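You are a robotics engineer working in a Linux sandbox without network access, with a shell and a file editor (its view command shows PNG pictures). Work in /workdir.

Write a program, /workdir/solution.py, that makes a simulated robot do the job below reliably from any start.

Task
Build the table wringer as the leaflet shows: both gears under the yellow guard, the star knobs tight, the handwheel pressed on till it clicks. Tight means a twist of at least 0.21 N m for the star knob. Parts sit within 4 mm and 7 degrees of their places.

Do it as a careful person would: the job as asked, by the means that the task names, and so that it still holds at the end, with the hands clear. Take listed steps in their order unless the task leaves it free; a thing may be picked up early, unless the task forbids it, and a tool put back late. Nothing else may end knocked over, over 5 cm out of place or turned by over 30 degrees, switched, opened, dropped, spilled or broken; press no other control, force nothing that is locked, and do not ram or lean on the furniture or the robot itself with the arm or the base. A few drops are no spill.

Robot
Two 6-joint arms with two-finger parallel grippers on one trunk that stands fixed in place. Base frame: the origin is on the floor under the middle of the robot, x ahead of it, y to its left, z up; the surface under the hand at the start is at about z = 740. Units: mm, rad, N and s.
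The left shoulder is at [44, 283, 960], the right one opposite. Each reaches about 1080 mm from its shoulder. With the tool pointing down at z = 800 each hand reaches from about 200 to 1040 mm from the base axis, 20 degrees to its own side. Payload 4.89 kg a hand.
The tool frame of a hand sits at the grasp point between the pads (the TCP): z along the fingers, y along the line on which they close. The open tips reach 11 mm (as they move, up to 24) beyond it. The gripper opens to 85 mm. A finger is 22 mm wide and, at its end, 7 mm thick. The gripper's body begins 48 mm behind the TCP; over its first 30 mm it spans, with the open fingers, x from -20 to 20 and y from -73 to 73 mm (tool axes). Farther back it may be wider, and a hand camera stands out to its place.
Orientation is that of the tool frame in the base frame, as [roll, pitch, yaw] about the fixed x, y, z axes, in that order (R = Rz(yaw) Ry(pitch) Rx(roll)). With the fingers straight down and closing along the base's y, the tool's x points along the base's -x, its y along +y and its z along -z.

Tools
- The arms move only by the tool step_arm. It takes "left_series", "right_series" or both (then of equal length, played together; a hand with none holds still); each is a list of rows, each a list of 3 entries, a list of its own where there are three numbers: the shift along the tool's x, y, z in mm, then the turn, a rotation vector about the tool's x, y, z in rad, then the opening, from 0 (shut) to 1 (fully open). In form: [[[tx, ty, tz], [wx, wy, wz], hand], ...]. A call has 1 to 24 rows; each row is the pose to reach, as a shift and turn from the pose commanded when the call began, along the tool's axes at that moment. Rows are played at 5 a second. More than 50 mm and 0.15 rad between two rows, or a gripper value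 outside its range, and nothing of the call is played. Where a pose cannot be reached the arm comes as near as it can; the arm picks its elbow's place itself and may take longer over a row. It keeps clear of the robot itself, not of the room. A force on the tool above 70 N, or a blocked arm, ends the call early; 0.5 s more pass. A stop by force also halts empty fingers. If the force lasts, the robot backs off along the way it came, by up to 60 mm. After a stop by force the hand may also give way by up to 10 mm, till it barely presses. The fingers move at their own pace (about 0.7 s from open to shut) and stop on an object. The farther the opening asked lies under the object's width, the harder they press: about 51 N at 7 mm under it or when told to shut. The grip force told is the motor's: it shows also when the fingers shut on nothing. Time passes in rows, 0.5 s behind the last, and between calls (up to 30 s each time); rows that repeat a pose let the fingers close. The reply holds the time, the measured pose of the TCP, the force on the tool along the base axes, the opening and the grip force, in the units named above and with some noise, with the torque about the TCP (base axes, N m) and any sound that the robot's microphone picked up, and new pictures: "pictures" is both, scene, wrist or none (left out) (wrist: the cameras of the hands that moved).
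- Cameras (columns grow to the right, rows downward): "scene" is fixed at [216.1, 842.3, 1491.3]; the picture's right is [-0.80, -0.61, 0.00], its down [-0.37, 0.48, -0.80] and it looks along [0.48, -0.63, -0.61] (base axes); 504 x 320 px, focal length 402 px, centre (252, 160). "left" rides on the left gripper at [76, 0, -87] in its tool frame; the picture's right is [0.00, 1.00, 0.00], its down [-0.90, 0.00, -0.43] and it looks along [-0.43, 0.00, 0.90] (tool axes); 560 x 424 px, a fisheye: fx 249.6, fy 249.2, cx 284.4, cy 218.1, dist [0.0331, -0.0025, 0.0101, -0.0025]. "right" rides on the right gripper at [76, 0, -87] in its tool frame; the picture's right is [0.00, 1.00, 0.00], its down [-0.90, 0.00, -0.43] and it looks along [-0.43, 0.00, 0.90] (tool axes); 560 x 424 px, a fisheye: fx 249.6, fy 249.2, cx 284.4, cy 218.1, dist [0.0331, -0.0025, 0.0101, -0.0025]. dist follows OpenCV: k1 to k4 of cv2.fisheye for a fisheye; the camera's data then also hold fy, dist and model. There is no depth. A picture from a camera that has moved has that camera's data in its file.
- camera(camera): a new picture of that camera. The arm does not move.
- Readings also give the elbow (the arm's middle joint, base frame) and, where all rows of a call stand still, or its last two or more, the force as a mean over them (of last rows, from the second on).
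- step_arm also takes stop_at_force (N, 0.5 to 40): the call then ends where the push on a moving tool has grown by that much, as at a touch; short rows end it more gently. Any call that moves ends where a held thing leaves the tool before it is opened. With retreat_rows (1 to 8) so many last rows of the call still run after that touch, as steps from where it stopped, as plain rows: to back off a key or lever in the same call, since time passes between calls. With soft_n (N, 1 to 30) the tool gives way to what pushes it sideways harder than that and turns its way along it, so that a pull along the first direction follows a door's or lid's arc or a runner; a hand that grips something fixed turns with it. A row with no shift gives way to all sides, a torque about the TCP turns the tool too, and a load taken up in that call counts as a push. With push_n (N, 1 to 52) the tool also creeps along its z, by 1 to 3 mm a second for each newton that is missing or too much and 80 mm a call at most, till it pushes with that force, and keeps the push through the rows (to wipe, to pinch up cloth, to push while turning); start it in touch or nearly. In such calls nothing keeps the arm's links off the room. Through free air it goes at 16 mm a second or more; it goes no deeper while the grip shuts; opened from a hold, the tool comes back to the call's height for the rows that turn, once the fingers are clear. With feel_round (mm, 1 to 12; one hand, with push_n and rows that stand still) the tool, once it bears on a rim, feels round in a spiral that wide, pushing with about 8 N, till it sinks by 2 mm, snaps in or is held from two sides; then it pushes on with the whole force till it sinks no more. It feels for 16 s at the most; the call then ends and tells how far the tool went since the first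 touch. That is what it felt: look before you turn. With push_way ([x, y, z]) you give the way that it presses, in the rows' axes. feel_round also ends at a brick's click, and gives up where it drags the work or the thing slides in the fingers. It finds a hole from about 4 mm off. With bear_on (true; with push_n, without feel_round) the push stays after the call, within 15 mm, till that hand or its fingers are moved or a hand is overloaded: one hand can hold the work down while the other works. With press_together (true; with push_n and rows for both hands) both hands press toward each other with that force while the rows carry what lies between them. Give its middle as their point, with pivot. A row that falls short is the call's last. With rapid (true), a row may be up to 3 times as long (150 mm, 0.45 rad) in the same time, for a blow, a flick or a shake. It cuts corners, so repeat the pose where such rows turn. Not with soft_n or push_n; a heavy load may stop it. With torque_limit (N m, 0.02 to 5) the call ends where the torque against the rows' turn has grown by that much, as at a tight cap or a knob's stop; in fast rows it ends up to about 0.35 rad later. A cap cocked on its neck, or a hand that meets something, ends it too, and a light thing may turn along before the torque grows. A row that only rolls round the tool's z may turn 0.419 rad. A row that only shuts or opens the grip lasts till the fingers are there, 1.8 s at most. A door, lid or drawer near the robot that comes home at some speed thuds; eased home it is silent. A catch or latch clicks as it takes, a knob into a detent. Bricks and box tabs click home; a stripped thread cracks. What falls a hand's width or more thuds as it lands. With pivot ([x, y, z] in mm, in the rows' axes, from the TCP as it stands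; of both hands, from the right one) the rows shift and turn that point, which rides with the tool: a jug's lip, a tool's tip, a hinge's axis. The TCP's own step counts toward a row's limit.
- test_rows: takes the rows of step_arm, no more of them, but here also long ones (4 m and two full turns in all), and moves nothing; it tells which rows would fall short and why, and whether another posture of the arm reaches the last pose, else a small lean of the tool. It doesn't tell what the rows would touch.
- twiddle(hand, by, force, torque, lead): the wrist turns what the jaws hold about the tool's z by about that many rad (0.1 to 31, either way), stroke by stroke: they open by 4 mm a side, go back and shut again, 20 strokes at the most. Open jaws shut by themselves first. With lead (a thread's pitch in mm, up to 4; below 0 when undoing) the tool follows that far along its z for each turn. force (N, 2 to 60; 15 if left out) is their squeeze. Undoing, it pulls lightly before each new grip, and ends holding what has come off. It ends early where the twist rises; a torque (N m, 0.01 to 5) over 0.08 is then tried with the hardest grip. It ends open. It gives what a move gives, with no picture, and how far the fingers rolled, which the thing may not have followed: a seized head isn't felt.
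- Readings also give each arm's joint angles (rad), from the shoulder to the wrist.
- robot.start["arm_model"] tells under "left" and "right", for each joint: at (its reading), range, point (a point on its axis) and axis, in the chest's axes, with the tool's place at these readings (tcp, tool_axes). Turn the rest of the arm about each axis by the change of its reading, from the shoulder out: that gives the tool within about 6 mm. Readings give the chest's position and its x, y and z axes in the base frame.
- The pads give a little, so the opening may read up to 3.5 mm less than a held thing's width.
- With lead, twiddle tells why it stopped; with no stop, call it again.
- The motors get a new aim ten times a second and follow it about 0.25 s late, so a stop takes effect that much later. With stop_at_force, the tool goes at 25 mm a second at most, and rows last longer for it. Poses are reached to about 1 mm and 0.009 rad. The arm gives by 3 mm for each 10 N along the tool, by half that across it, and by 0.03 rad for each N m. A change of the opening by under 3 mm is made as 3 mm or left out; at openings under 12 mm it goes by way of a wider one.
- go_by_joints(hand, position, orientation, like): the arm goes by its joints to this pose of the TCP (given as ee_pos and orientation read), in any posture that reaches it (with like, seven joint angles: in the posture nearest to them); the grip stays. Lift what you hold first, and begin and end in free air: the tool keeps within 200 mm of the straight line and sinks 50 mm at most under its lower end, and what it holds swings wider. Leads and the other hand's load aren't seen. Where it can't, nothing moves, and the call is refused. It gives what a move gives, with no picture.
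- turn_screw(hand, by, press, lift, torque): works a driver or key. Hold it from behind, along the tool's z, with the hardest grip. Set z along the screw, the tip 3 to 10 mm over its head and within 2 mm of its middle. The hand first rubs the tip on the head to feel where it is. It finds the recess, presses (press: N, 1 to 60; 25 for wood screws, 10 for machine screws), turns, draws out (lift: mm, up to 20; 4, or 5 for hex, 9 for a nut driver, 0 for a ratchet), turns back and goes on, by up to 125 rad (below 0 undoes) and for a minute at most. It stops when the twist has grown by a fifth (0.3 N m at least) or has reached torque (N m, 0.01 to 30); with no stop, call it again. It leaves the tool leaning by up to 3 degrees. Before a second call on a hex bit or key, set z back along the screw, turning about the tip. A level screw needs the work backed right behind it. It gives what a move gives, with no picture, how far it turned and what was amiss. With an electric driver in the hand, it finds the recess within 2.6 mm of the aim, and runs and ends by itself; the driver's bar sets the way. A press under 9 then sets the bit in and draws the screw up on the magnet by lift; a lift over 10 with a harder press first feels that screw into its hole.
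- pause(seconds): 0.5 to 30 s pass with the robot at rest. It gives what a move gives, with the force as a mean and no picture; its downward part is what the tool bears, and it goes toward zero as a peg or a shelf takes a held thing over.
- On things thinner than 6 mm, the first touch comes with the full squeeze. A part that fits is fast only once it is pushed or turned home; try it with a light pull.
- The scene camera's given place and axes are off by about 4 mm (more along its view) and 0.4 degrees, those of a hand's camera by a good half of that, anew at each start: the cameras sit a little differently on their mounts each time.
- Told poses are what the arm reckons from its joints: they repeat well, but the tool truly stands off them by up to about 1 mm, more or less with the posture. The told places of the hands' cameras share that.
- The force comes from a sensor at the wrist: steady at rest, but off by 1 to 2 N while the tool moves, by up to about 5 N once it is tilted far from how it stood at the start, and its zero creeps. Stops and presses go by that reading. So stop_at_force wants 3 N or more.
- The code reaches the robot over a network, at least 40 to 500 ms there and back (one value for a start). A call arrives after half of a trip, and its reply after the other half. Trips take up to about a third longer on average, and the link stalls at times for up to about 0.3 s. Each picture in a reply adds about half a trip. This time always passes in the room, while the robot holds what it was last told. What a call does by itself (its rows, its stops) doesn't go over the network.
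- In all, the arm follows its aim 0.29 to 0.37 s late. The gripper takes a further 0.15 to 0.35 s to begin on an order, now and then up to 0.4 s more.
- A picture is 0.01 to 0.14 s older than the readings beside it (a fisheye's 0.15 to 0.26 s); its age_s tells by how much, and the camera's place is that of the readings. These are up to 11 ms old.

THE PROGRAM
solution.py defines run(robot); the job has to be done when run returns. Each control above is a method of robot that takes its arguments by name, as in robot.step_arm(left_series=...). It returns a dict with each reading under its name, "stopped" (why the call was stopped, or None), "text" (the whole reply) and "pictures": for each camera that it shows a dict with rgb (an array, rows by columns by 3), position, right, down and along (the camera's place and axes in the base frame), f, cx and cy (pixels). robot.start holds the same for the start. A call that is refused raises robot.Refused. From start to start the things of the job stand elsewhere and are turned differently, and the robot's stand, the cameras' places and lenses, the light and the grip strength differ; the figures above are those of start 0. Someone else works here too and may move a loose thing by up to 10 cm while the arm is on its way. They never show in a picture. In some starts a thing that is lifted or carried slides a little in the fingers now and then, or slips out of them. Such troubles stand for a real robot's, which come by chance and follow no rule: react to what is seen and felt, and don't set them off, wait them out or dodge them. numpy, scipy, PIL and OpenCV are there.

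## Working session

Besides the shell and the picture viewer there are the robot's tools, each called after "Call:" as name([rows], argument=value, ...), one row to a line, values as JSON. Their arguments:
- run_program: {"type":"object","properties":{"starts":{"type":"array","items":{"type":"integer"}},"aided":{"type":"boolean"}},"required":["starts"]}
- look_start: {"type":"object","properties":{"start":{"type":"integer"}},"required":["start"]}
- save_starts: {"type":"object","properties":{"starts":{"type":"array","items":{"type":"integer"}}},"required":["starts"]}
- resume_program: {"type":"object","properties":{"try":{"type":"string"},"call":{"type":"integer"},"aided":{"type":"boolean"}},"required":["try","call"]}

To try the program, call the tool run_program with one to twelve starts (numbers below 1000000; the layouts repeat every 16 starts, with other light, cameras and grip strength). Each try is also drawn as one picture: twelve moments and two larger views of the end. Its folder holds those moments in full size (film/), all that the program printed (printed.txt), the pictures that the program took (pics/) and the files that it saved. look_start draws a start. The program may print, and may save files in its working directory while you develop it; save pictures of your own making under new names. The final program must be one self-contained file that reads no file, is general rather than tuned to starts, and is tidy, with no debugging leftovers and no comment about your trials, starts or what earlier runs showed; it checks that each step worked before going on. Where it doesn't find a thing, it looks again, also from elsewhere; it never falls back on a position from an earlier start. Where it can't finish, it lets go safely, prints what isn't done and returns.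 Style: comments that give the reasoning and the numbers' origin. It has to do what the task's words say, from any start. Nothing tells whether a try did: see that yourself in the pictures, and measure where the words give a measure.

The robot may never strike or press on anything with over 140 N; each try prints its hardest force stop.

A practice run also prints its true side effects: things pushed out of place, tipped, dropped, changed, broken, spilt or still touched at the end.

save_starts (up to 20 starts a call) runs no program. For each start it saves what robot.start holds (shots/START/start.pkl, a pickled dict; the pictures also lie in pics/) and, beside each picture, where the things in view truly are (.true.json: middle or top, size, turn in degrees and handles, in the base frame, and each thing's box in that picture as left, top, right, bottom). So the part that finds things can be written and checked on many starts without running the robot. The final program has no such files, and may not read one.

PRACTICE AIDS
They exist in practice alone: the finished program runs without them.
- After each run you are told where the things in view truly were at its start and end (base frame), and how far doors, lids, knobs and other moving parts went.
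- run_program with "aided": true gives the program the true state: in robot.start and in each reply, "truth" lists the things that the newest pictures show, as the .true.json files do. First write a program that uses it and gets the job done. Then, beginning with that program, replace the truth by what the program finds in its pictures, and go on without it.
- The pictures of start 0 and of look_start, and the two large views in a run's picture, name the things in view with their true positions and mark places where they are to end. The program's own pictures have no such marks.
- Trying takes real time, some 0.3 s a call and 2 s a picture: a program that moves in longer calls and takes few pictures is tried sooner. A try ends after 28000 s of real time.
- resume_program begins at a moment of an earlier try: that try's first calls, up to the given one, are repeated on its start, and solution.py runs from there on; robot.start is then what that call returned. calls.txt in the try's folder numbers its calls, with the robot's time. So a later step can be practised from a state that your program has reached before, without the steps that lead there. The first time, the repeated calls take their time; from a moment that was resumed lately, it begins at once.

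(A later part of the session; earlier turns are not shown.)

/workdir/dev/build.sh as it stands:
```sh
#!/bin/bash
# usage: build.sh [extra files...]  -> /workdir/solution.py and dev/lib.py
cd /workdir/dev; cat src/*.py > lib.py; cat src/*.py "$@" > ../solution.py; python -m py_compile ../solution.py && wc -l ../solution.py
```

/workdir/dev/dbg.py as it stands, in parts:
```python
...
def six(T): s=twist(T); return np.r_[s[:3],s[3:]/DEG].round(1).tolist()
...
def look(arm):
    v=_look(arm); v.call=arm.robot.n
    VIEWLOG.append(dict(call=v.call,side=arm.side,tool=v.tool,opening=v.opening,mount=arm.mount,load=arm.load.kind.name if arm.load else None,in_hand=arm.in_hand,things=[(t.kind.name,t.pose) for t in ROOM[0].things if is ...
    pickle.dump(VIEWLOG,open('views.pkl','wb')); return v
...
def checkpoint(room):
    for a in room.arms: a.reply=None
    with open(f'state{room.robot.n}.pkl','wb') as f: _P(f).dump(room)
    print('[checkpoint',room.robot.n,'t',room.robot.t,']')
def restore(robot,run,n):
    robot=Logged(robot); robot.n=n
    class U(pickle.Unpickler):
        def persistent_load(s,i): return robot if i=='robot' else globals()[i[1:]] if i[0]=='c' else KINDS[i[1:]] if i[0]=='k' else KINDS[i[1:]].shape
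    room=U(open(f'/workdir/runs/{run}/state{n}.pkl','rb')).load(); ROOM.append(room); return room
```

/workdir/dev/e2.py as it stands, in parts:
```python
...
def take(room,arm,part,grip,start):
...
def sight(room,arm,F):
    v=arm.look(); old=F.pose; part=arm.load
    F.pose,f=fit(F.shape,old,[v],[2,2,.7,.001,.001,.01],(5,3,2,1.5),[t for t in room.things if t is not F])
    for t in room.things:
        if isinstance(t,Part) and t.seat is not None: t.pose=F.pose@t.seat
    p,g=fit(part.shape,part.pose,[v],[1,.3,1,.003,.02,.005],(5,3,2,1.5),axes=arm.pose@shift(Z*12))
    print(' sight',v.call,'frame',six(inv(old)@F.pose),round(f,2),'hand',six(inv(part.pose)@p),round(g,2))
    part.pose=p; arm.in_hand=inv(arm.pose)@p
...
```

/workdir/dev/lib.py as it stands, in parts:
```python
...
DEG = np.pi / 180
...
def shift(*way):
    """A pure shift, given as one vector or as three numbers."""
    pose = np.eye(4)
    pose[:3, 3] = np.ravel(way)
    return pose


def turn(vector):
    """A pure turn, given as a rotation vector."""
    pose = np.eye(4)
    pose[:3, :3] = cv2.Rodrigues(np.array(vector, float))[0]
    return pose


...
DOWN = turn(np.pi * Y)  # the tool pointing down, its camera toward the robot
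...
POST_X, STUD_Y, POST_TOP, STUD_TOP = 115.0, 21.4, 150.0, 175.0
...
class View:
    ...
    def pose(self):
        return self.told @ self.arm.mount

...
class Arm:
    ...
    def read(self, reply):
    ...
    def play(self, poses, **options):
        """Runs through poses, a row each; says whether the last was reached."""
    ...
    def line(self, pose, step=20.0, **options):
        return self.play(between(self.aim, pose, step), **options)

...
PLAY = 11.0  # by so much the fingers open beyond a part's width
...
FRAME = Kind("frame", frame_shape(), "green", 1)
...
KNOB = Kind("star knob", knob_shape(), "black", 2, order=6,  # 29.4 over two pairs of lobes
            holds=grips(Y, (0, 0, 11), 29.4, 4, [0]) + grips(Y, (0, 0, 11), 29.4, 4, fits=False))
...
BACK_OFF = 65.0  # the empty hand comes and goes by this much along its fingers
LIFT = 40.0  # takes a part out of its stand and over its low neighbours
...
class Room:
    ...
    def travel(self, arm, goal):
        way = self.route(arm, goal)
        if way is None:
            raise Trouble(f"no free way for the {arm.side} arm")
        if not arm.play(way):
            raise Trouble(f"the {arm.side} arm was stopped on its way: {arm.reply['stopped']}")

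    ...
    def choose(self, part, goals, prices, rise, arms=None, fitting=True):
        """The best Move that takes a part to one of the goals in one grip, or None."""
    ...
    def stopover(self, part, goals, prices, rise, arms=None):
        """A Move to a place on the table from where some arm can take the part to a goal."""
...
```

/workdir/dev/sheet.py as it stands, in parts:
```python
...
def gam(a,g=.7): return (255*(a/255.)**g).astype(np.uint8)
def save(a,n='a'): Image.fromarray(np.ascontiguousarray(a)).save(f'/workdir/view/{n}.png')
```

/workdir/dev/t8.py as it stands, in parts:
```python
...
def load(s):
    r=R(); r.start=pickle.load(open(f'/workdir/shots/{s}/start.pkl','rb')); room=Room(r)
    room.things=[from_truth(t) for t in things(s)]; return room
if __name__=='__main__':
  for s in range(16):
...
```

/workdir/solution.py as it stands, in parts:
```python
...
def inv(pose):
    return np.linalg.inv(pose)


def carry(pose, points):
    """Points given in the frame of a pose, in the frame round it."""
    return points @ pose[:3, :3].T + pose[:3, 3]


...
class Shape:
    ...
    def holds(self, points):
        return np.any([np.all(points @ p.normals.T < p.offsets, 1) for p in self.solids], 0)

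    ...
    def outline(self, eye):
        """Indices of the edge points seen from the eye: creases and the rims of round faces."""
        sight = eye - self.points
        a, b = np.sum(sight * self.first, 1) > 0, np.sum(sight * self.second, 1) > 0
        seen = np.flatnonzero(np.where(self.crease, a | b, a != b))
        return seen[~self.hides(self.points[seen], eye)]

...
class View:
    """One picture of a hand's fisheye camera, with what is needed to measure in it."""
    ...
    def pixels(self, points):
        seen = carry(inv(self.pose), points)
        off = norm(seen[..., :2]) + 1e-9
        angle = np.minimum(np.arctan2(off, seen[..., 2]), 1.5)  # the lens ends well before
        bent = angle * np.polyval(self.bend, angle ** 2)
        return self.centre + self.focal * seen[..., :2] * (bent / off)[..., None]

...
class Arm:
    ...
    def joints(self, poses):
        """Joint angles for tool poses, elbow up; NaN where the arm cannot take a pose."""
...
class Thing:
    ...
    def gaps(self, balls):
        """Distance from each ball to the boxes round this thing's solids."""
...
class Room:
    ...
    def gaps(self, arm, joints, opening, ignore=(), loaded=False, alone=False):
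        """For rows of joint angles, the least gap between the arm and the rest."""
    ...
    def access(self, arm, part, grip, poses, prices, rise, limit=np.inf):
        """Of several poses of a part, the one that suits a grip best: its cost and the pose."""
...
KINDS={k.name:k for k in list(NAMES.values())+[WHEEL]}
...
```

```bash
cd /workdir; head -c 11000 runs/012_start13/printed.txt
```

```text
== drip pan left 2.7 lean 10 drop 0.0 call 69
 look 73 drip pan moved [1.6, -0.2, -0.1, 0.0, -0.0, -0.3] 0.56
 grip True off [-1.54 -0.54 -1.43] [4.42 1.41 0.88] open 55.9 45.8 f [-2.9  0.6  6.4]
 lifted f [ 0.   0.4 -1.5] 55.9 [-0.05, -0.03, 0.01]
 sight 79 frame [1.3, -0.3, -0.3, -0.0, 0.0, 0.6] 0.68 hand [-1.1, 0.3, 0.1, -0.0, 0.5, 0.2] 0.46
 above [-0.5, -1.4, 167.4, 0.0, -0.1, -0.1] f [ 0.1  0.2 -0.3]
 down True [-0.84  0.32  1.77] f [ 4.3 -1.3  3.2]
 released 
 check 84 [-0.56  0.37 16.75] 0.53
   truth [-1.45  0.27 23.03] 0 [754.0, 770.0]
[checkpoint 84 t 166.4 ]
== cream roller right 0.2 lean 0 drop 0.0 call 84
 look 87 cream roller moved [-1.1, 1.0, -0.1, -0.0, -0.0, 0.6] 0.77
 grip True off [-0.42  1.    0.94] [ 0.21  3.22 -0.91] open 35.6 46.2 f [-0.1  0.5 -0.2]
 lifted f [-0.9  0.9 -5.6] 35.6 [-0.12, -0.09, 0.01]
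 sight 93 frame [-1.5, 0.9, -0.4, -0.0, 0.0, -0.3] 0.72 hand [-0.2, 0.0, -1.0, 0.0, 0.4, -0.0] 0.87
 above [-0.2, -0.5, 126.7, 0.1, -0.1, 0.3] f [-1.3 -0.2 -4.3]
  probe -2.4 0.0 from [-2.56 -0.56] to [-3.04 -0.   -2.35] False f [-1.03 -0.44  0.8 ]
  probe -1.6 0.0 from [-2.78 -0.31] to [-2.29 -0.42 -4.75] True f [1.65 0.71 1.8 ]
  probe -0.8 0.0 from [-0.74 -0.9 ] to [-1.66 -0.45 -5.15] True f [1.03 0.54 1.3 ]
  probe 0.0 0.0 from [-0.36 -1.23] to [-0.35 -0.32 -4.65] True f [-0.59  0.23  0.9 ]
  probe 0.8 0.0 from [-0.3  -0.23] to [ 0.08 -0.47 -3.25] False f [ 0.25 -0.92  0.9 ]
  probe 1.6 0.0 from [ 1.28 -0.55] to [ 1.33 -0.21 -4.15] True f [ 1.37 -0.58  2.1 ]
  probe 2.4 0.0 from [ 1.39 -0.22] to [ 2.13 -0.36 -4.25] False f [-0.67  0.54  1.9 ]
  probe 0.0 -2.4 from [-0.48 -3.35] to [-0.31 -2.73 -1.15] False f [1.02 2.05 1.5 ]
  probe 0.0 -1.6 from [-0.3  -2.03] to [-0.23 -1.74 -3.35] False f [-0.73 -0.46  0.7 ]
  probe 0.0 -0.8 from [-0.36 -1.3 ] to [-0.49 -0.99 -5.15] True f [-0.47  0.53  0.5 ]
  probe 0.0 0.0 from [-0.3 -0.2] to [-0.39 -0.59 -4.35] True f [-0.59  0.13  1.4 ]
  probe 0.0 0.8 from [-0.01 -0.31] to [-1.02 -0.25 -4.95] True f [0.03 0.6  0.4 ]
  probe 0.0 1.6 from [-1.15  0.75] to [-0.94  1.24 -5.45] True f [0.73 0.56 0.5 ]
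  probe 0.0 2.4 from [-0.79  1.73] to [-0.71  1.63 -4.55] True f [-0.25  0.82  0.1 ]
 sight 137 frame [0.2, 0.1, -0.0, 0.0, 0.0, 0.0] 0.74 hand [0.3, -0.1, 0.1, -0.0, -0.3, 0.0] 0.9
 down False [-0.46 -0.26 82.43] f [ 0.1  0.1 -4.5]
 feel [-0.3  -0.29  2.73] [-0.5  0.  -4.9] t: 258.1
left_ee_pos: [558.0, 379.7, 1039.5]
left_orientation: [3.14, -0.002, -3.141]
left_contact_force: [0.1, -0.4, 0.2]
left_mean force: [0.05, -0.47, 0.08]
left_moment: [0.05, -0.02, 0.0]
left_opening: 67.2
left_gripper_force: 0.0
left_joint angles: [-0.19, 0.009, 0.0, 1.829, 1.836, 1.573, -0.19]
left_elbow: [65.2, 413.8, 1385.1]
right_ee_pos: [851.6, -38.4, 819.8]
right_orientation: [3.14, -0.003, -1.511]
right_contact_force: [-0.5, 0.0, -4.9]
right_mean force: [-0.31, 0.11, -4.66]
right_moment: [0.01, -0.15, -0.03]
right_opening: 35.6
right_gripper_force: 45.3
right_joint angles: [0.297,
 released 
 check 143 [-0.3   0.04 65.74] 0.74
   truth [ 2.9   0.02 67.47] 89 [782.0, 829.0]
[checkpoint 143 t 261.4 ]
== blue roller right 0.1 lean 0 drop 0.0 call 143
 look 145 blue roller moved [-1.1, -0.0, -0.1, -0.0, -0.0, 0.6] 0.83
 grip True off [-0.24  0.5   0.28] [-1.59  4.88  0.33] open 35.6 46.0 f [-1.  -0.5  1.3]
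 lifted f [-0.7 -0.4 -5.6] 35.6 [0.04, -0.09, 0.0]
 sight 151 frame [-0.2, 0.1, 0.5, 0.0, -0.0, 0.0] 0.74 hand [-0.1, -0.2, -0.9, -0.0, 0.1, 0.1] 0.89
 above [-0.8, -0.8, 92.4, -0.1, -0.1, -0.1] f [-1.1 -0.2 -4.7]
 down True [-0.82 -0.6   0.49] f [-0.7  0.1 -0.8]
 released 
 check 156 [-0.34 -0.6  99.47] 0.87
   truth [-10.87  -0.26 102.01] 89 [821.0, 862.0]
[checkpoint 156 t 284.8 ]
== black block right 1.2 lean 20 drop 5.0 call 156
 look 159 black block moved [-0.0, -0.7, -0.1, -0.0, -0.0, 0.6] 0.69
 grip True off [ 0.02 -0.63 -2.12] [ 1.34 -8.96 -0.66] open 24.3 46.0 f [-1.6  0.2  0.6]
 lifted f [-0.4 -0.3 -0.7] 24.3 [0.03, -0.08, 0.06]
 sight 166 frame [0.6, -0.3, -0.5, -0.0, 0.0, 0.4] 0.65 hand [-0.2, 0.1, -0.2, 0.3, 0.0, 0.0] 0.57
 above [1.1, 0.6, 61.9, 0.1, 0.2, -0.4] f [-0.6 -1.4  0.4]
  probe -2.4 0.0 from [-3.28 -0.83] to [-2.94  0.05 -3.86] False f [ 0.12  1.9  -0.4 ]
  probe -1.6 0.0 from [-2.95 -0.35] to [-2.04 -0.11 -4.86] True f [-0.12 -0.29  1.6 ]
  probe -0.8 0.0 from [-2.13 -0.  ] to [-1.74 -0.03 -4.86] True f [-0.34  0.92  0.5 ]
  probe 0.0 0.0 from [-0.83 -0.08] to [-0.65 -0.19 -4.36] True f [0.58 1.27 0.3 ]
  probe 0.8 0.0 from [-0.42  0.09] to [-0.18 -0.25 -4.64] True f [-1.04  0.97  0.9 ]
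  probe 1.6 0.0 from [0.68 0.37] to [ 1.21 -0.16 -1.43] False f [-0.61 -0.16  1.3 ]
  probe 2.4 0.0 from [ 0.92 -0.22] to [ 1.33  0.06 -4.74] True f [-0.17  0.51  1.  ]
  probe 0.0 -2.4 from [-0.52 -2.43] to [-0.92 -2.31  1.56] False f [-0.31 -0.18  1.3 ]
  probe 0.0 -1.6 from [-1.23 -2.49] to [-0.53 -2.43  1.26] False f [ 0.5  -0.03  0.5 ]
  probe 0.0 -0.8 from [-0.85 -1.21] to [-0.67 -0.44 -1.  ] False f [-0.73  2.75  2.2 ]
  probe 0.0 0.0 from [-0.5  -0.43] to [-1.29 -0.   -5.42] True f [0.26 0.89 0.4 ]
  probe 0.0 0.8 from [-1.37  0.03] to [-1.17  0.12 -5.94] True f [-0.4   0.03  1.4 ]
  probe 0.0 1.6 from [-1.21  1.02] to [-1.41  1.13 -1.64] False f [-0.92 -0.24  0.8 ]
  probe 0.0 2.4 from [-1.36  1.83] to [-1.39  1.43 -1.24] False f [-0.04 -0.6   0.6 ]
 sight 210 frame [-0.8, 0.6, 0.0, 0.0, 0.0, -0.0] 0.62 hand [0.4, -0.1, -0.1, 0.1, -0.0, -0.0] 0.46
 down False [-0.63 -0.67 33.96] f [0.7 0.2 2.4]
 feel [ 0.82 -0.31  0.92] [-0.9 -1.   0.6] t: 373.2
left_ee_pos: [557.8, 379.7, 1039.6]
left_orientation: [3.14, -0.002, -3.141]
left_contact_force: [-0.2, -0.2, 0.2]
left_mean force: [-0.18, -0.29, 0.21]
left_moment: [0.02, -0.05, 0.01]
left_opening: 67.2
left_gripper_force: 0.1
left_joint angles: [-0.188, 0.009, 0.0, 1.829, 1.836, 1.573, -0.188]
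left_elbow: [65.2, 413.8, 1385.1]
right_ee_pos: [835.7, 74.4, 885.8]
right_orientation: [3.138, 0.372, -3.088]
right_contact_force: [-0.9, -1.0, 0.6]
right_mean force: [-0.72, -0.18, 5.26]
right_moment: [0.08, -0.15, 0.07]
right_opening: 24.3
right_gripper_force: 46.1
right_joint angles: [0.4
 released 
 check 216 [-114.16    1.48  108.17] 0.82
   truth [-113.97   -0.01  124.53] 1 [848.0, 878.0]
[checkpoint 216 t 376.4 ]
== black block right 1.1 lean 10 drop 5.0 call 216
 look 218 black block moved [-0.0, 0.5, 0.0, 0.0, 0.0, 0.2] 0.8
 grip True off [0.16 0.43 0.66] [-0.68 -1.51 -1.54] open 24.3 45.8 f [-1.  -0.4  0.3]
 lifted f [-0.5  0.1 -0.8] 24.3 [-0.01, -0.09, 0.03]
 sight 224 frame [0.1, -1.1, 0.5, -0.0, 0.0, -0.4] 0.64 hand [0.1, -0.2, -0.2, 0.3, 0.0, 0.1] 0.56
 above [-0.7, 0.6, 61.8, 0.3, -0.1, -0.1] f [-0.4  0.2  0.3]
 down True [-0.26 -0.05  5.09] f [-0.3 -0.3  0.3]
 released 
 check 229 [114.67   0.76 109.98] 0.9
   truth [-114.1     0.16  124.03] 1 [848.0, 878.0]
   truth [114.27   0.64 125.88] 1 [851.0, 880.0]
[checkpoint 229 t 401.7 ]
== spring left 1.6 lean 10 drop 1.1368683772161603e-13 call 229
 look 232 spring moved [-0.1, -0.8, -0.0, 0.0, 0.0, 0.0] 0.91
 grip True off [ 2.61 -0.01  0.52] [-3.27  0.53  1.75] open 17.3 37.3 f [-0.4 -0.3  0.5]
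 lifted f [-0.2  0.  -0.5] 17.3 [0.02, -0.07, 0.02]
 sight 238 frame [0.4, 0.6, 1.1, 0.0, 0.0, -0.0] 0.62 hand [0.7, 0.1, 0.9, 0.0, 0.1, 0.0] 0.3
 above [-2.1, 0.6, 45.8, -0.2, 0.1, -0.2] f [-0.3 -0.2  0.3]
  probe -2.4 0.0 from [-0.74 -2.93] to [-0.78 -2.24 -0.01] False f [-1.95  0.91 -0.8 ]
  probe -1.6 0.0 from [-0.73 -2.73] to [-0.87 -2.04 -0.61] False f [-2.59  2.04  1.1 ]
  probe -0.8 0.0 from [-0.83 -2.38] to [-0.69 -1.58 -1.42] False f [-0.15  1.01 -0.  ]
  probe 0.0 0.0 from [-0.9  -1.77] to [-0.31 -1.88 -4.72] True f [-0.14  1.01  0.9 ]
  probe 0.8 0.0 from [ 0.6  -1.85] to [ 0.19 -1.85 -4.3 ] True f [-0.66  2.64  1.1 ]
  probe 1.6 0.0 from [ 1.4 -1.9] to [ 1.4  -1.9   0.78] False f [0.51 0.17 0.5 ]
  probe 2.4 0.0 from [ 1.32 -2.07] to [ 1.52 -1.68  0.78] False f [ 1.92 -1.61  0.7 ]
  probe 0.0 -2.4 from [ 0.22 -3.85] to [ 0.19 -3.91  0.89] False f [-0.84 -2.66  1.2 ]
  probe 0.0 -1.6 from [ 0.11 -3.7 ] to [-0.09 -3.49  0.79] False f [-0.09  0.11  1.9 ]
  probe 0.0 -0.8 from [-0.23 -2.48] to [-0.02 -2.3   0.69] False f [ 0.48 -0.33  1.5 ]
  probe 0.0 0.0 from [-0.22 -2.28] to [-0.   -2.    0.48] False f [-0.29  0.12  1.2 ]
  probe 0.0 0.8 from [-0.35 -1.08] to [-0.35 -0.98 -4.61] True f [-0.31 -0.18  0.9 ]
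  probe 0.0 1.6 from [-0.69  0.04] to [-0.81 -0.15 -4.41] True f [ 0.2  -0.01  0.2 ]
  probe 0.0 2.4 from [-0.55  0.84] to [-0.65  0.81 -4.82] True f [0.01 0.1  0.2 ]
 sight 282 frame [-0.3, -0.3, 0.4, -0.0, 0.0, 0.1] 0.65 hand [-0.4, -0.0, -0.7, 0.0, -0.1, -0.0] 0.3
 down False [ 0.13 -1.8   7.76] f [-0.1  0.1  0.3]
 feel [0.83 2.11 0.01] [-1.5  0.1  1.2] t: 483.9
left_ee_pos: [841.3, 74.8, 897.7]
left_orientation: [-3.14, 0.166, -3.1]
left_contact_force: [-1.5, 0.1, 1.2]
left_mean force: [0.51, -0.06, 7.3]
left_moment: [0.03, -0.05, 0.05]
left_opening: 17.3
left_gripper_force: 37.8
left_joint angles: [0.272, 0.894, 0.0, 0.949, 2.002, 1.621, 0.311]
left_elbow: [377.1, 324.1, 1226.0]
right_ee_pos: [560.1, -380.2, 1039.7]
right_orientation: [-3.14, 0.0, -3.14]
right_contact_force: [-0.8, 0.6, 0.5]
right_mean force: [-0.86, 1.07, 0.15]
right_moment: [-0.07, -0.11, 0.0]
right_opening: 35.1
right_gripper_force: 0.1
right_joint angles: [-0.19, 0.012,
 released 
 check 288 [-114.5     0.46  129.41] 0.82
   truth [-114.13    2.01  138.44] 1 [869.0, 889.0]
   truth [-275.65 -217.28    9.41] 0 [740.0, 760.0]
[checkpoint 288 t 487.2 ]
== spring right 1.7 lean 0 drop 0.0 call 288
 look 291 spring moved [-1.0, -1.6, -0.0, 0.0, -0.0, -0.0] 0.79
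 grip True off [0.81 0.77 1.44] [ 5.6  -1.99  2.  ] open 17.6 38.5 f [-0.9  0.5  1.8]
 lifted f [-0.1  0.6 -0.7] 17.6 [-0.08, -0.01, 0.0]
 sight 297 frame [0.3, -0.4, -1.3, -0.0, -0.0, -0.0] 0.71 hand [0.8, -0.1, -0.6, 0.0, 0.1, 0.0] 0.53
 above [0.7, -0.9, 46.2, 0.2, 0.3, 0.3] f [-0.8  0.7  0.6]
 down True [-0.62 -0.94  2.64] f [-2.2 -0.5  9.7]
 released 
 check 302 [114.25   1.2  129.64] 0.87
   truth [-114.36    2.25  139.78] 1 [869.0, 889.0]
   truth [113.96   1.65 141.63] 1 [871.0, 891.0]
[checkpoint 302 t 516.1 ]
== guard left 0.5 lean 20 drop 0.0 call 302
 look 305 guard moved [-1.3, -0.4, -0.2, -0.0, -0.0, 0.0] 0.8
 grip True off [0.09 0.19 0.27] [1.62 2.08 0.08] open 52.1 45.6 f [-0.1  0.   0.6]
 lifted f [ 0.   0.4 -0.6] 52.1 [-0.03, -0.05, 0.04]
 sight 311 frame [-0.3, 0.6, 0.7, 0.0, 0.0, -0.1] 0.68 hand [1.0, 0.0, -0.4, 0.0, -0.1, 0.0] 0.78
 above [-0.2, 0.6, 96.7, 0.1, -0.1, 0.3] f [0.2 0.8 0.5]
 down True [0.1  0.3  1.46] f [0.3 0.4 6.7]
 released 
 check 316 [-140.93    0.74   38.1 ] 0.99
   truth [-141.13    0.93   82.11] 0 [778.0, 867.0]
[checkpoint 316 t 542.7 ]
== top bar left 0.9 lean 20 drop 1.1368683772161603e-13 call 316
 look 318 top bar moved [1.0, 0.6, 0.4, -0.0, 0.0, -0.2] 0.87
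 grip True off [0.14 0.53 0.7 ] [-1.71  0.17 -3.09] open 58.1 46.4 f [-0.5 -0.6  0.1]
 lifted f [-0.1 -0.7 -4.8] 58.1 [0.12, -0.06, 0.08]
 sight 325 frame [-0.0, 0.0, 0.0, 0.0, -0.0, -0.0] 0.0 hand [0.2, -
```

View /workdir/runs/012_start13/film.png

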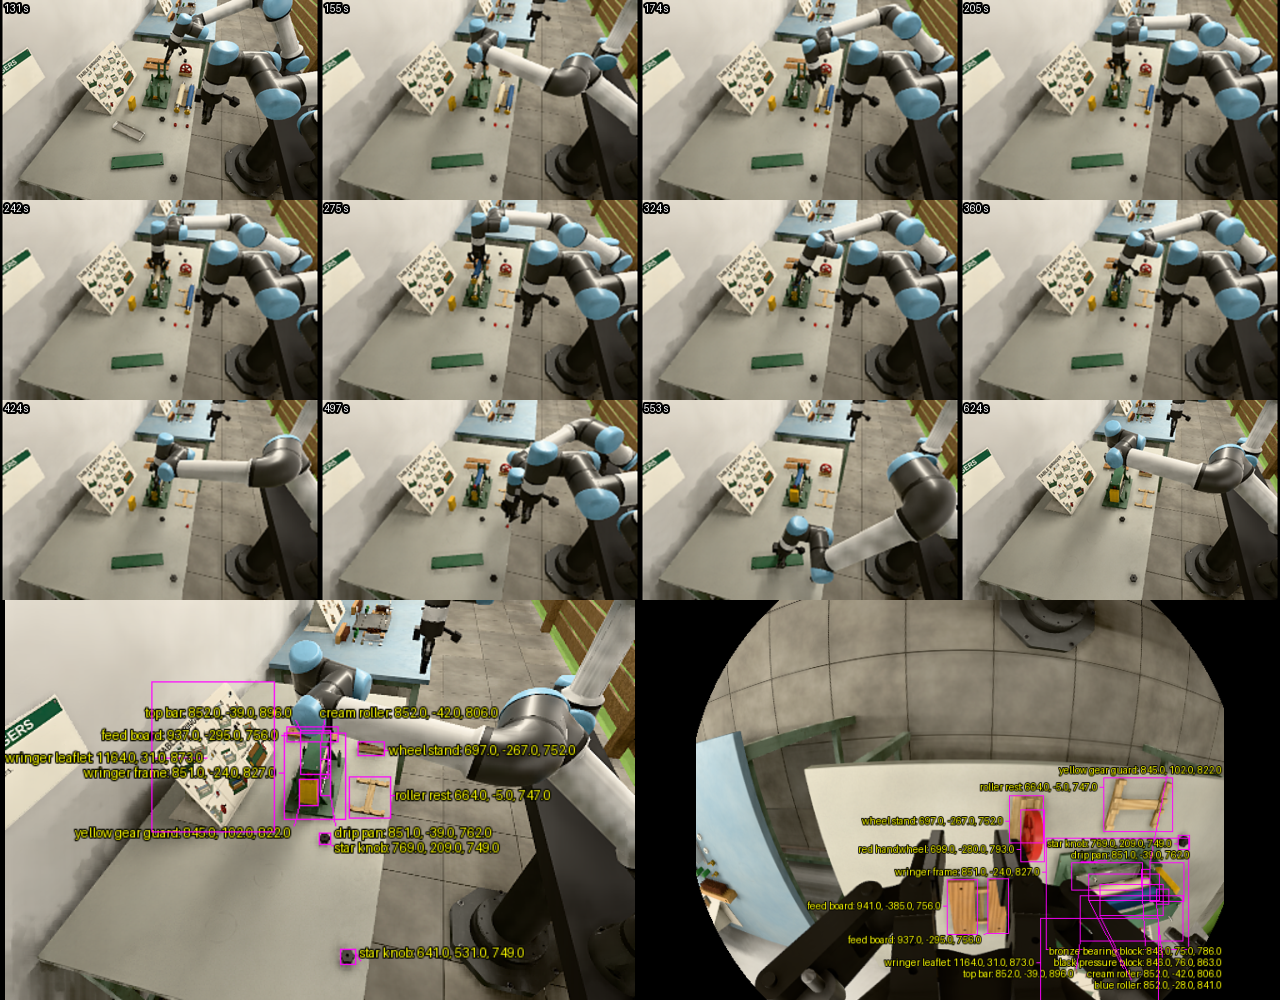

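```bash
cd /workdir; ls runs/012_start13/pics | tr '\n' ' '; grep -n "stop_at_force': 15\|feel_round" runs/012_start13/trace.txt | cut -c1-700; cat dev/show2.py
```

```text
090_right.json 090_right.png 095_left.json 095_left.png 102_left.json 102_left.png 109_left.json 109_left.png 113_right.json 113_right.png 120_right.json 120_right.png 169_right.json 169_right.png 176_right.json 176_right.png 178_right.json 178_right.png 185_right.json 185_right.png 190_right.json 190_right.png 194_right.json 194_right.png 202_right.json 202_right.png 249_right.json 249_right.png 255_right.json 255_right.png 258_right.json 258_right.png 264_right.json 264_right.png 270_right.json 270_right.png 273_left.json 273_left.png 279_left.json 279_left.png 326_left.json 326_left.png 332_left.json 332_left.png 336_right.json 336_right.png 342_right.json 342_right.png 347_right.json 347_right.png 350_left.json 350_left.png 357_left.json 357_left.png 362_left.json 362_left.png 364_left.json 364_left.png 372_left.json 372_left.png 418_left.json 418_left.png 423_left.json 423_left.png 70:139 t=245.2 step_arm {'right_series': 10, 'stop_at_force': 15} p=[851.6, -38.0, 899.5] f=[0.1, 0.1, -4.5] m=[0.14, -0.13, -0.16] o=35.6 g=46.5 stop=stopped in row 3 (right hand): the force on the tool changed by as much as was asked; the commanded pose now lies on the row's lin {}
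71:140 t=258.1 step_arm {'right_series': 2, 'push_n': 8, 'feel_round': 4, 'push_way': [-0.006422817455920105, -0.00020946650236575615, 0.999979351556677]} p=[851.6, -38.4, 819.8] f=[-0.5, 0.0, -4.9] m=[0.01, -0.15, -0.03] o=35.6 g=45.3 stop=None {}
84:153 t=280.9 step_arm {'right_series': 10, 'stop_at_force': 15} p=[851.4, -37.8, 855.0] f=[-0.7, 0.1, -0.8] m=[-0.05, -0.07, 0.01] o=35.6 g=45.8 stop=None {}
144:213 t=373.2 step_arm {'right_series': 2, 'push_n': 8, 'feel_round': 4, 'push_way': [0.3567347548837991, 0.00025825920294109144, 0.9342056775465346]} p=[835.7, 74.4, 885.8] f=[-0.9, -1.0, 0.6] m=[0.08, -0.15, 0.07] o=24.3 g=46.1 stop=stopped in row 2 (right hand): it sank and bears again, or is held from two sides; the commanded pose is now the measured one {'the right tool went since the first touch': [0.0, -2.0, -33.3]}
216:285 t=483.9 step_arm {'left_series': 2, 'push_n': 8, 'feel_round': 4, 'push_way': [0.17182981767183536, 0.0004120837983290264, 0.985126562399881]} p=[841.3, 74.8, 897.7] f=[-1.5, 0.1, 1.2] m=[0.03, -0.05, 0.05] o=17.3 g=37.8 stop=stopped in row 2 (left hand): it sank and bears again, or is held from two sides; the commanded pose is now the measured one {'the left tool went since the first touch': [3.0, -0.2, 0.3]}
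import json,pickle,glob,collections
D=collections.defaultdict(list)
for s in range(16):
    T={}
    for c in ['scene','left','right']:
        for t in json.load(open(f'shots/{s}/pics/000_{c}.true.json'))['things']:
            T[(t['name'],tuple(t['centre']))]=t
    for k in sorted(T):
        t=T[k]; D[t['name']].append(f"{s}:({t['centre'][0]:.0f},{t['centre'][1]:.0f},{t['yaw']:.0f})")
for k,v in D.items(): print(k,' '.join(v)); print()
```

```bash
cd /workdir/dev; cat > vw.py <<'E'
# offline access to logged views of a run:  V=views('012_start13'); draw(V[i],[(shape,pose)])
import sys,pickle,glob,json; sys.path.insert(0,'/workdir')
from solution import *
from PIL import Image
class FakeArm: pass
def views(run):
    L=pickle.load(open(f'/workdir/runs/{run}/views.pkl','rb'))
    fs=[f for f in sorted(glob.glob(f'/workdir/runs/{run}/pics/*.png'),key=lambda f:int(f.split('/')[-1].split('_')[0])) if 'scene' not in f][-len(L):]
    out=[]
    for l,f in zip(L,fs):
        j=json.load(open(f[:-3]+'json')); j['rgb']=np.array(Image.open(f).convert('RGB'))
        a=FakeArm(); a.pose=l['tool']; a.opening=l['opening']; a.mount=l['mount']; a.side=l['side']
        v=View(j,a); v.log=l; v.call=l['call']; v.file=f; out.append(v)
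    return out
def draw(v,items=(),z=2,rot=True,g=.8):
    a=cv2.resize((255*(v.rgb/255.)**g).astype(np.uint8),None,fx=z,fy=z,interpolation=cv2.INTER_CUBIC)
    for sh,P in items:
        s=sh.outline(carry(inv(P),v.eye)); px=(v.pixels(carry(P,sh.points[s]))+.5)*z-.5
        for p in px.round().astype(int):
            if 0<=p[0]<a.shape[1] and 0<=p[1]<a.shape[0]: a[p[1],p[0]]=(255,0,255)
    return a[::-1,::-1] if rot else a
def grid(ims,n):
    h=max(i.shape[0] for i in ims); w=max(i.shape[1] for i in ims)
    W=np.zeros((h*((len(ims)+n-1)//n),w*n,3),np.uint8)
    for k,i in enumerate(ims): W[h*(k//n):h*(k//n)+i.shape[0],w*(k%n):w*(k%n)+i.shape[1]]=i if i.ndim==3 else i[...,None]
    return W
def save(a,n='a'): Image.fromarray(np.ascontiguousarray(a)).save(f'/workdir/view/{n}.png')
if __name__=='__main__':
    V=views(sys.argv[1]); cs=[int(c) for c in sys.argv[2].split(',')] if len(sys.argv)>2 else [v.call for v in V]
    print([v.call for v in V]); z=float(sys.argv[3]) if len(sys.argv)>3 else 1
    ims=[]
    for v in V:
        if v.call in cs:
            a=draw(v,[(KINDS[n].shape,P) for n,P in v.log['things']] if len(sys.argv)>4 else [],z).copy(); cv2.putText(a,str(v.call),(5,20),0,.7,(255,255,0),2); ims.append(a)
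    save(grid(ims,int(3.4/z)))
E
cat ../runs/012_start13/pics/372_left.json; python vw.py 012_start13 79,93,166,238,297,311,325,374,84 1
```

```text
{"position": [847.8, 67.2, 1014.2], "right": [0.9987, 0.0515, -0.0027], "down": [0.038, -0.7002, 0.713], "along": [0.0348, -0.7122, -0.7011], "f": 249.6, "cx": 284.4, "cy": 218.1, "fy": 249.2, "dist": [0.0331, -0.0025, 0.0101, -0.0025], "model": "fisheye", "age_s": 0.215}[73, 79, 84, 87, 93, 137, 143, 145, 151, 156, 159, 166, 210, 216, 218, 224, 229, 232, 238, 282, 288, 291, 297, 302, 305, 311, 316, 318, 325, 369, 374]
```

View /workdir/view/a.png

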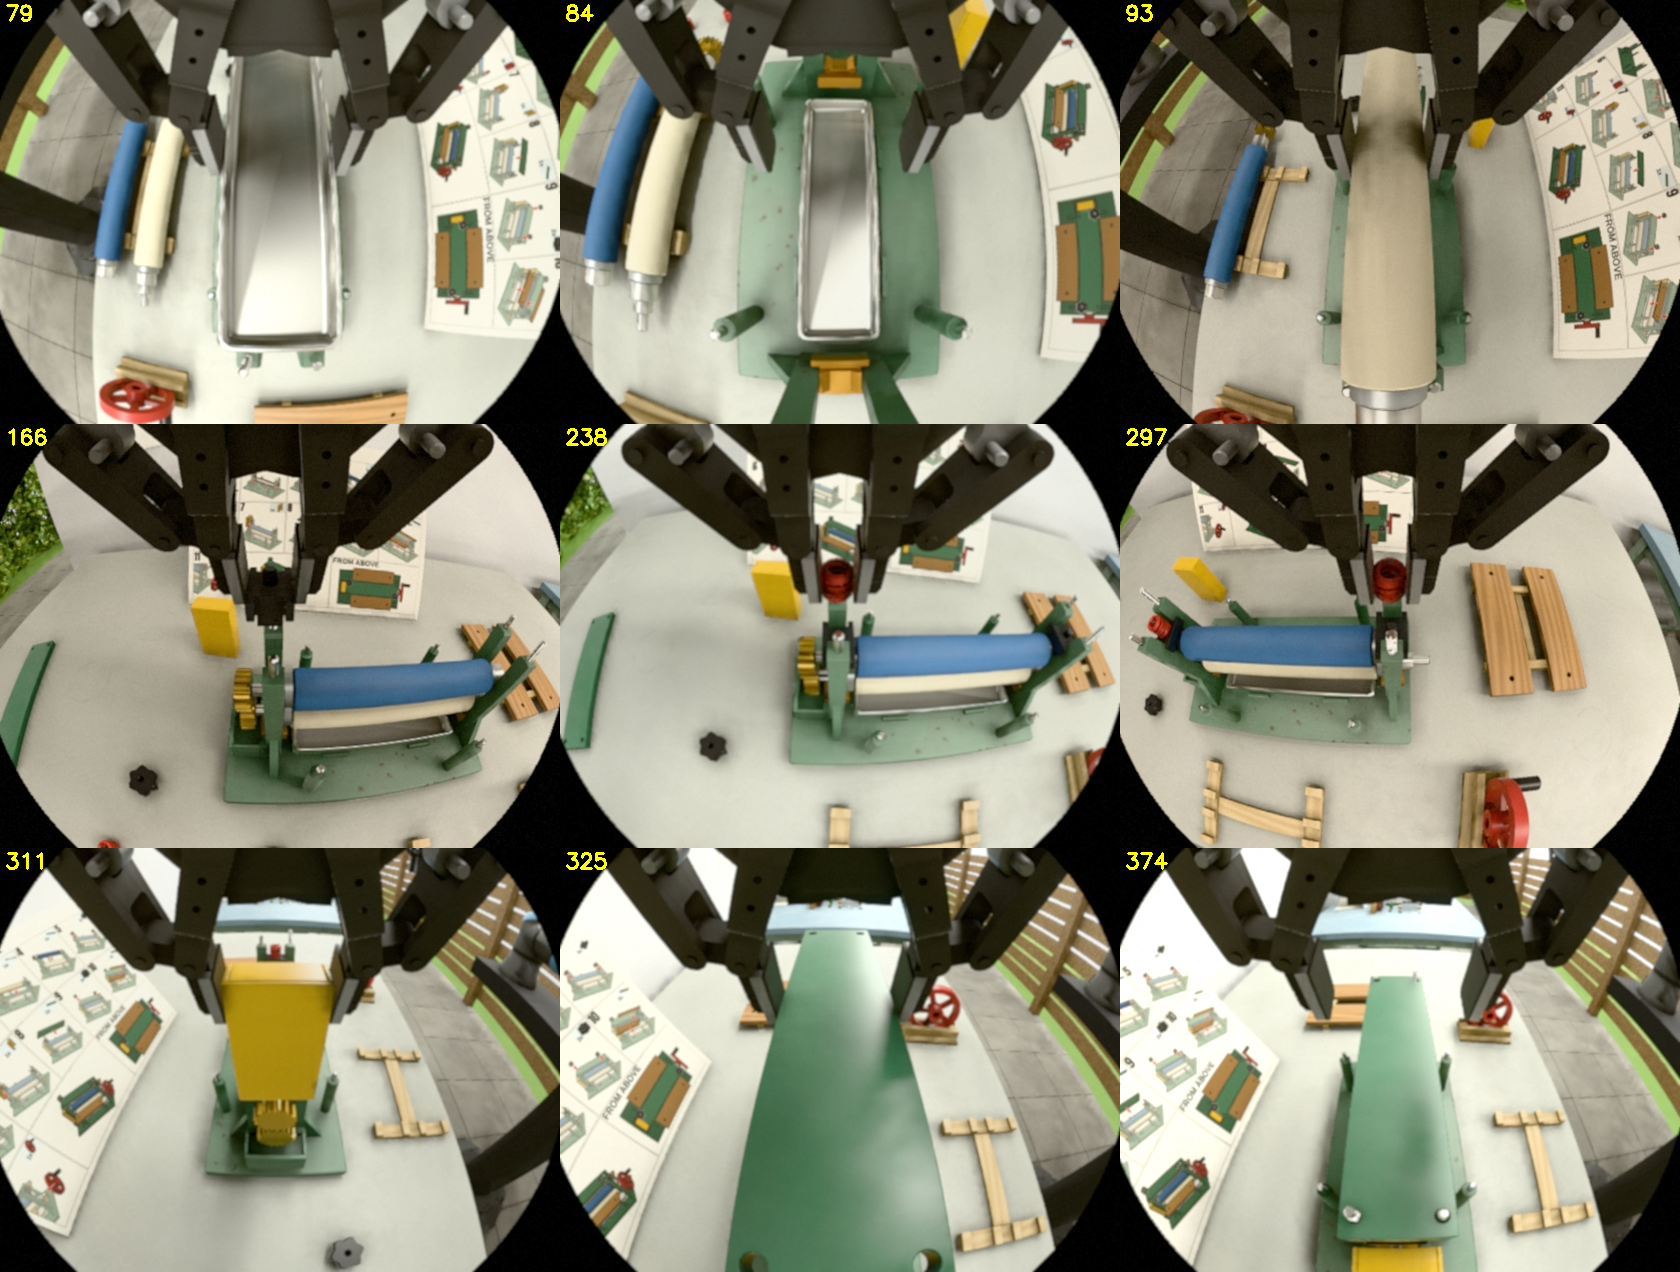

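```bash
cd /workdir/dev; cat > e3.py <<'E'
def rep(arm,tag):
    r=arm.reply; s=arm.side
    print(tag,'p',r[s+'_ee_pos'],'o',r[s+'_orientation'],'f',r[s+'_contact_force'],'m',r[s+'_moment'],'op',r[s+'_opening'],r[s+'_gripper_force'],'stop',r['stopped'],{x:v for x,v in r.items() if not x.startswith(('left_','right_','left joints','right joints','chest','pictures','truth','text','stopped','taken'))})
def run(robot):
    room=restore(robot,'012_start13',374); robot=room.robot
    get=lambda k:[p for p in room.things if getattr(p,'kind',0) is k and p.seat is None]; F=get(FRAME)[0]
    for s in (-1,1):
        part=get(KNOB)[0]; seat=shift(s*115,-s*STUD_Y,162); k=KNOB
        goals=np.array([F.pose@seat@turn(Z*a*DEG) for a in range(0,360,15)]); pr=np.zeros(len(goals))
        m=room.choose(part,goals,pr,30)
        if m is None:
            cost,arm,grip,start,goal=room.stopover(part,goals,pr,30); print('== relay',arm.side,cost,six(goal),six(grip.pose))
            take(room,arm,part,grip,start); T=goal@inv(arm.in_hand); room.travel(arm,shift(Z*LIFT)@T); arm.line(shift(Z*8)@T)
            arm.line(shift(-Z*2)@T,5,stop_at_force=5); print(' set',six(inv(goal)@part.pose),arm.force)
            arm.load=None; arm.grip(grip.width+PLAY); part.pose=goal; arm.line(arm.aim@shift(-Z*BACK_OFF))
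            m=room.choose(part,goals,pr,30)
        cost,arm,grip,start,goal=m; rel=inv(F.pose)@goal
        print('== knob',arm.side,cost)
        take(room,arm,part,grip,start)
        at=lambda h: F.pose@shift(Z*h)@rel@inv(arm.in_hand)
        E=lambda:(shift(-seat[:3,3])@inv(F.pose)@part.pose)[:3,3]
        room.travel(arm,at(40)); sight(room,arm,F); arm.line(at(17)); print(E())
        checkpoint(room)
        arm.line(at(3),3,stop_at_force=5); print(' touch',E()); rep(arm,'touch'); arm.look()
        if s<0:
            arm.play([arm.aim]*2,push_n=8,feel_round=3); arm.aim=arm.pose; print(' feel',E()); rep(arm,'feel')
            for i in range(2):
                arm.play([arm.aim@turn(Z*.25*(j+1)) for j in range(4)],push_n=5,torque_limit=.3); arm.aim=arm.pose; print(' turn',E()); rep(arm,'turn')
        for i in range(5):
            arm.reply=robot.twiddle(hand=arm.side,by=6.28 if i==0 else 31,lead=1.5,torque=.3); arm.read(arm.reply); arm.aim=arm.pose; print(' twiddle',E()); rep(arm,'tw')
            arm.look()
            for t in robot.truth:
                if 'knob' in t['name']: print('   truth',carry(inv(F.pose),np.array(t['centre'])),t['tilt'],t['yaw'],t['foot_top_z'])
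            if 'twist' in str(arm.reply['stopped'])+arm.reply['text']: print(arm.reply['text'][-600:]); break
        arm.load=None; arm.asked=45; part.seat=rel; part.pose=F.pose@rel; arm.line(arm.aim@shift(-Z*BACK_OFF)); arm.look(); checkpoint(room)
E
./build.sh dbg.py e2.py e3.py
```

```text
1050 ../solution.py
```

Call:
resume_program(try="012_start13", call=374, aided=true)

```text
start 13: the program crashed; ended at 624 s after 0 calls; force stops 0; side effects: none; picture: runs/013_start13/film.png
truly, at the start (base frame, mm): wringer frame middle [851.0, -24.0, 827.0], turned -87.0 degrees; drip pan middle [938.0, 333.0, 748.0], turned -14.0 degrees; bronze bearing block middle [829.0, 245.0, 750.0], turned 141.0 degrees; black pressure block middle [784.0, -543.0, 754.0], turned -157.0 degrees; red spring middle [687.0, 231.0, 750.0], turned -79.0 degrees; bronze bearing block middle [1015.0, -16.0, 750.0], turned -122.0 degrees; black pressure block middle [723.0, -444.0, 754.0], turned 1.0 degrees; red spring middle [619.0, 224.0, 750.0], turned -4.0 degrees; cream roller middle [695.0, -7.0, 766.0], turned -1.0 degrees; blue roller middle [632.0, 7.0, 766.0], turned -1.0 degrees; feed board middle [937.0, -295.0, 756.0], turned 3.0 degrees; feed board middle [941.0, -385.0, 756.0], turned 3.0 degrees; yellow gear guard middle [972.0, 160.0, 784.0], turned -6.0 degrees; top bar middle [828.0, 489.0, 746.0], turned -161.0 degrees; star knob middle [769.0, 209.0, 749.0], turned 135.0 degrees; star knob middle [641.0, 531.0, 749.0], turned 71.0 degrees
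truly, at the end (base frame, mm): wringer frame middle [851.0, -24.0, 827.0], turned -87.0 degrees; drip pan middle [851.0, -39.0, 762.0], turned -87.0 degrees; bronze bearing block middle [846.0, 75.0, 786.0], turned 93.0 degrees; black pressure block middle [846.0, 76.0, 863.0], turned -87.0 degrees; cream roller middle [852.0, -42.0, 806.0], turned 1.0 degrees; blue roller middle [852.0, -28.0, 841.0], turned -6.0 degrees; feed board middle [937.0, -295.0, 756.0], turned 3.0 degrees; feed board middle [941.0, -385.0, 756.0], turned 3.0 degrees; yellow gear guard middle [845.0, 102.0, 822.0], turned -87.0 degrees; top bar middle [852.0, -39.0, 896.0], turned 93.0 degrees; star knob middle [769.0, 209.0, 749.0], turned 135.0 degrees; star knob middle [641.0, 531.0, 749.0], turned 71.0 degrees; red handwheel middle [699.0, -280.0, 793.0], turned 179.0 degrees; roller rest middle [664.0, -5.0, 747.0], turned -90.0 degrees; wheel stand middle [697.0, -267.0, 752.0], turned -91.0 degrees; wringer leaflet middle [1164.0, 31.0, 873.0], turned -93.0 degrees
Traceback (most recent call last):
  File "solution.py", line 1027, in run
    cost,arm,grip,start,goal=room.stopover(part,goals,pr,30); print('== relay',arm.side,cost,six(goal),six(grip.pose))
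    ^^^^^^^^^^^^^^^^^^^^^^^^
TypeError: cannot unpack non-iterable NoneType object
```

```bash
cd /workdir/dev; cat > t10.py <<'E'
import sys,pickle; sys.path.insert(0,'/workdir')
from solution import *
class R: pass
r=R(); r.start=pickle.load(open('/workdir/shots/13/start.pkl','rb')); r.Refused=Exception
room=restore(r,'012_start13',374)
get=lambda k:[p for p in room.things if getattr(p,'kind',0) is k and p.seat is None]; F=get(FRAME)[0]
part=get(KNOB)[0]; s=-1; seat=shift(s*115,-s*STUD_Y,162)
goals=np.array([F.pose@seat@turn(Z*a*DEG) for a in range(0,360,15)])
for t in room.things: print(getattr(t,'kind',FRAME).name,six(t.pose))
for grip in KNOB.holds[:2]:
  for arm in room.arms:
    print(room.access(arm,part,grip,goals,0,30), room.access(arm,part,grip,part.pose@KNOB.copies,0,30)[0])
    J=arm.joints(goals@grip.pose); print(room.gaps(arm,J,29,[part],alone=True))
E
python t10.py
```

```text
frame [851.6, -39.0, 740.0, -0.1, 0.0, -86.9]
drip pan [851.6, -39.0, 753.0, -0.1, 0.0, -86.9]
bronze block [845.4, 75.8, 775.9, -0.1, 0.0, -86.9]
black block [845.5, 75.9, 848.9, 0.0, 0.1, 93.1]
spring [845.5, 75.9, 867.9, -0.0, 0.0, 3.1]
bronze block [857.7, -153.8, 776.0, -0.1, 0.0, -86.9]
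black block [857.8, -153.8, 849.0, 0.0, 0.1, 93.1]
spring [857.8, -153.8, 868.0, -0.1, -0.0, -176.9]
cream roller [851.6, -39.0, 804.0, -0.1, 0.0, -86.9]
blue roller [851.6, -39.0, 840.5, -0.1, 0.0, -86.9]
feed board [937.0, -295.0, 752.0, 0.0, 0.0, 3.0]
feed board [941.0, -385.0, 752.0, 0.0, 0.0, 3.0]
guard [844.1, 101.8, 775.9, -0.1, 0.0, -86.9]
top bar [851.7, -38.9, 890.0, -0.1, 0.0, -86.9]
star knob [769.0, 209.0, 740.0, 0.0, 0.0, 135.0]
star knob [641.0, 531.0, 740.0, 0.0, 0.0, 71.0]
handwheel [699.0, -267.0, 793.0, 0.0, 0.0, -90.0]
frame [663.4, -4.5, 740.0, -0.0, -0.0, -91.0]
(inf, None) 0.6474027890061281
[6.97 6.97 6.97 6.97 6.97  nan 6.97 6.97 6.97 7.03 6.97 6.97 6.97 6.97 6.97 6.97 6.97 6.97 6.97 6.97 6.97 7.03 6.97 6.97]
(inf, None) inf
[nan nan nan nan nan nan nan nan nan nan nan nan nan nan nan nan nan nan nan nan nan nan nan nan]
(inf, None) 0.6474027890061281
[6.97 6.97 6.97 6.97 6.97 6.97 6.97 6.97 6.97 7.03 6.97 6.97 6.97 6.97 6.97 6.97 6.97  nan 6.97 6.97 6.97 7.03 6.97 6.97]
(inf, None) inf
[nan nan nan nan nan nan nan nan nan nan nan nan nan nan nan nan nan nan nan nan nan nan nan nan]
```

```bash
cd /workdir/dev; cat >> t10.py <<'E'
a=room.left; print(a.upper,a.fore,a.wrist,a.hand,a.aside,a.foot,a.ranges)
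for z in (760,800,860,900,927,960,992):
    print(z,[ (y,max([x for x in range(500,1100,5) if a.joints(shift(x,y,z)@DOWN)[2]>.25]+[0])) for y in (-300,-200,-100,0,100,200,300,400,500)])
print(a.joints(goals[0]@KNOB.holds[0].pose))
E
python t10.py | tail -16
```

```text
(inf, None) inf
[nan nan nan nan nan nan nan nan nan nan nan nan nan nan nan nan nan nan nan nan nan nan nan nan]
425.01646928415505 391.98879962349406 100.03456999999999 242.02125 -134.03091999999998 [ 60.27 419.98 960.  ] [[-2.97  2.97]
 [-1.66  1.95]
 [ 0.03  2.86]
 [-1.15  4.76]
 [-2.97  2.97]
 [-3.05  3.05]]
760 [(-300, 630), (-200, 735), (-100, 815), (0, 875), (100, 920), (200, 950), (300, 970), (400, 975), (500, 975)]
800 [(-300, 625), (-200, 735), (-100, 810), (0, 870), (100, 915), (200, 945), (300, 965), (400, 975), (500, 970)]
860 [(-300, 610), (-200, 720), (-100, 800), (0, 865), (100, 910), (200, 940), (300, 960), (400, 965), (500, 960)]
900 [(-300, 600), (-200, 710), (-100, 790), (0, 855), (100, 900), (200, 930), (300, 950), (400, 960), (500, 955)]
927 [(-300, 585), (-200, 700), (-100, 785), (0, 845), (100, 890), (200, 925), (300, 945), (400, 950), (500, 950)]
960 [(-300, 570), (-200, 690), (-100, 775), (0, 835), (100, 880), (200, 915), (300, 935), (400, 940), (500, 940)]
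992 [(-300, 550), (-200, 675), (-100, 760), (0, 825), (100, 870), (200, 905), (300, 925), (400, 930), (500, 925)]
[0.25 1.08 0.47 1.54 1.57 1.87]
```

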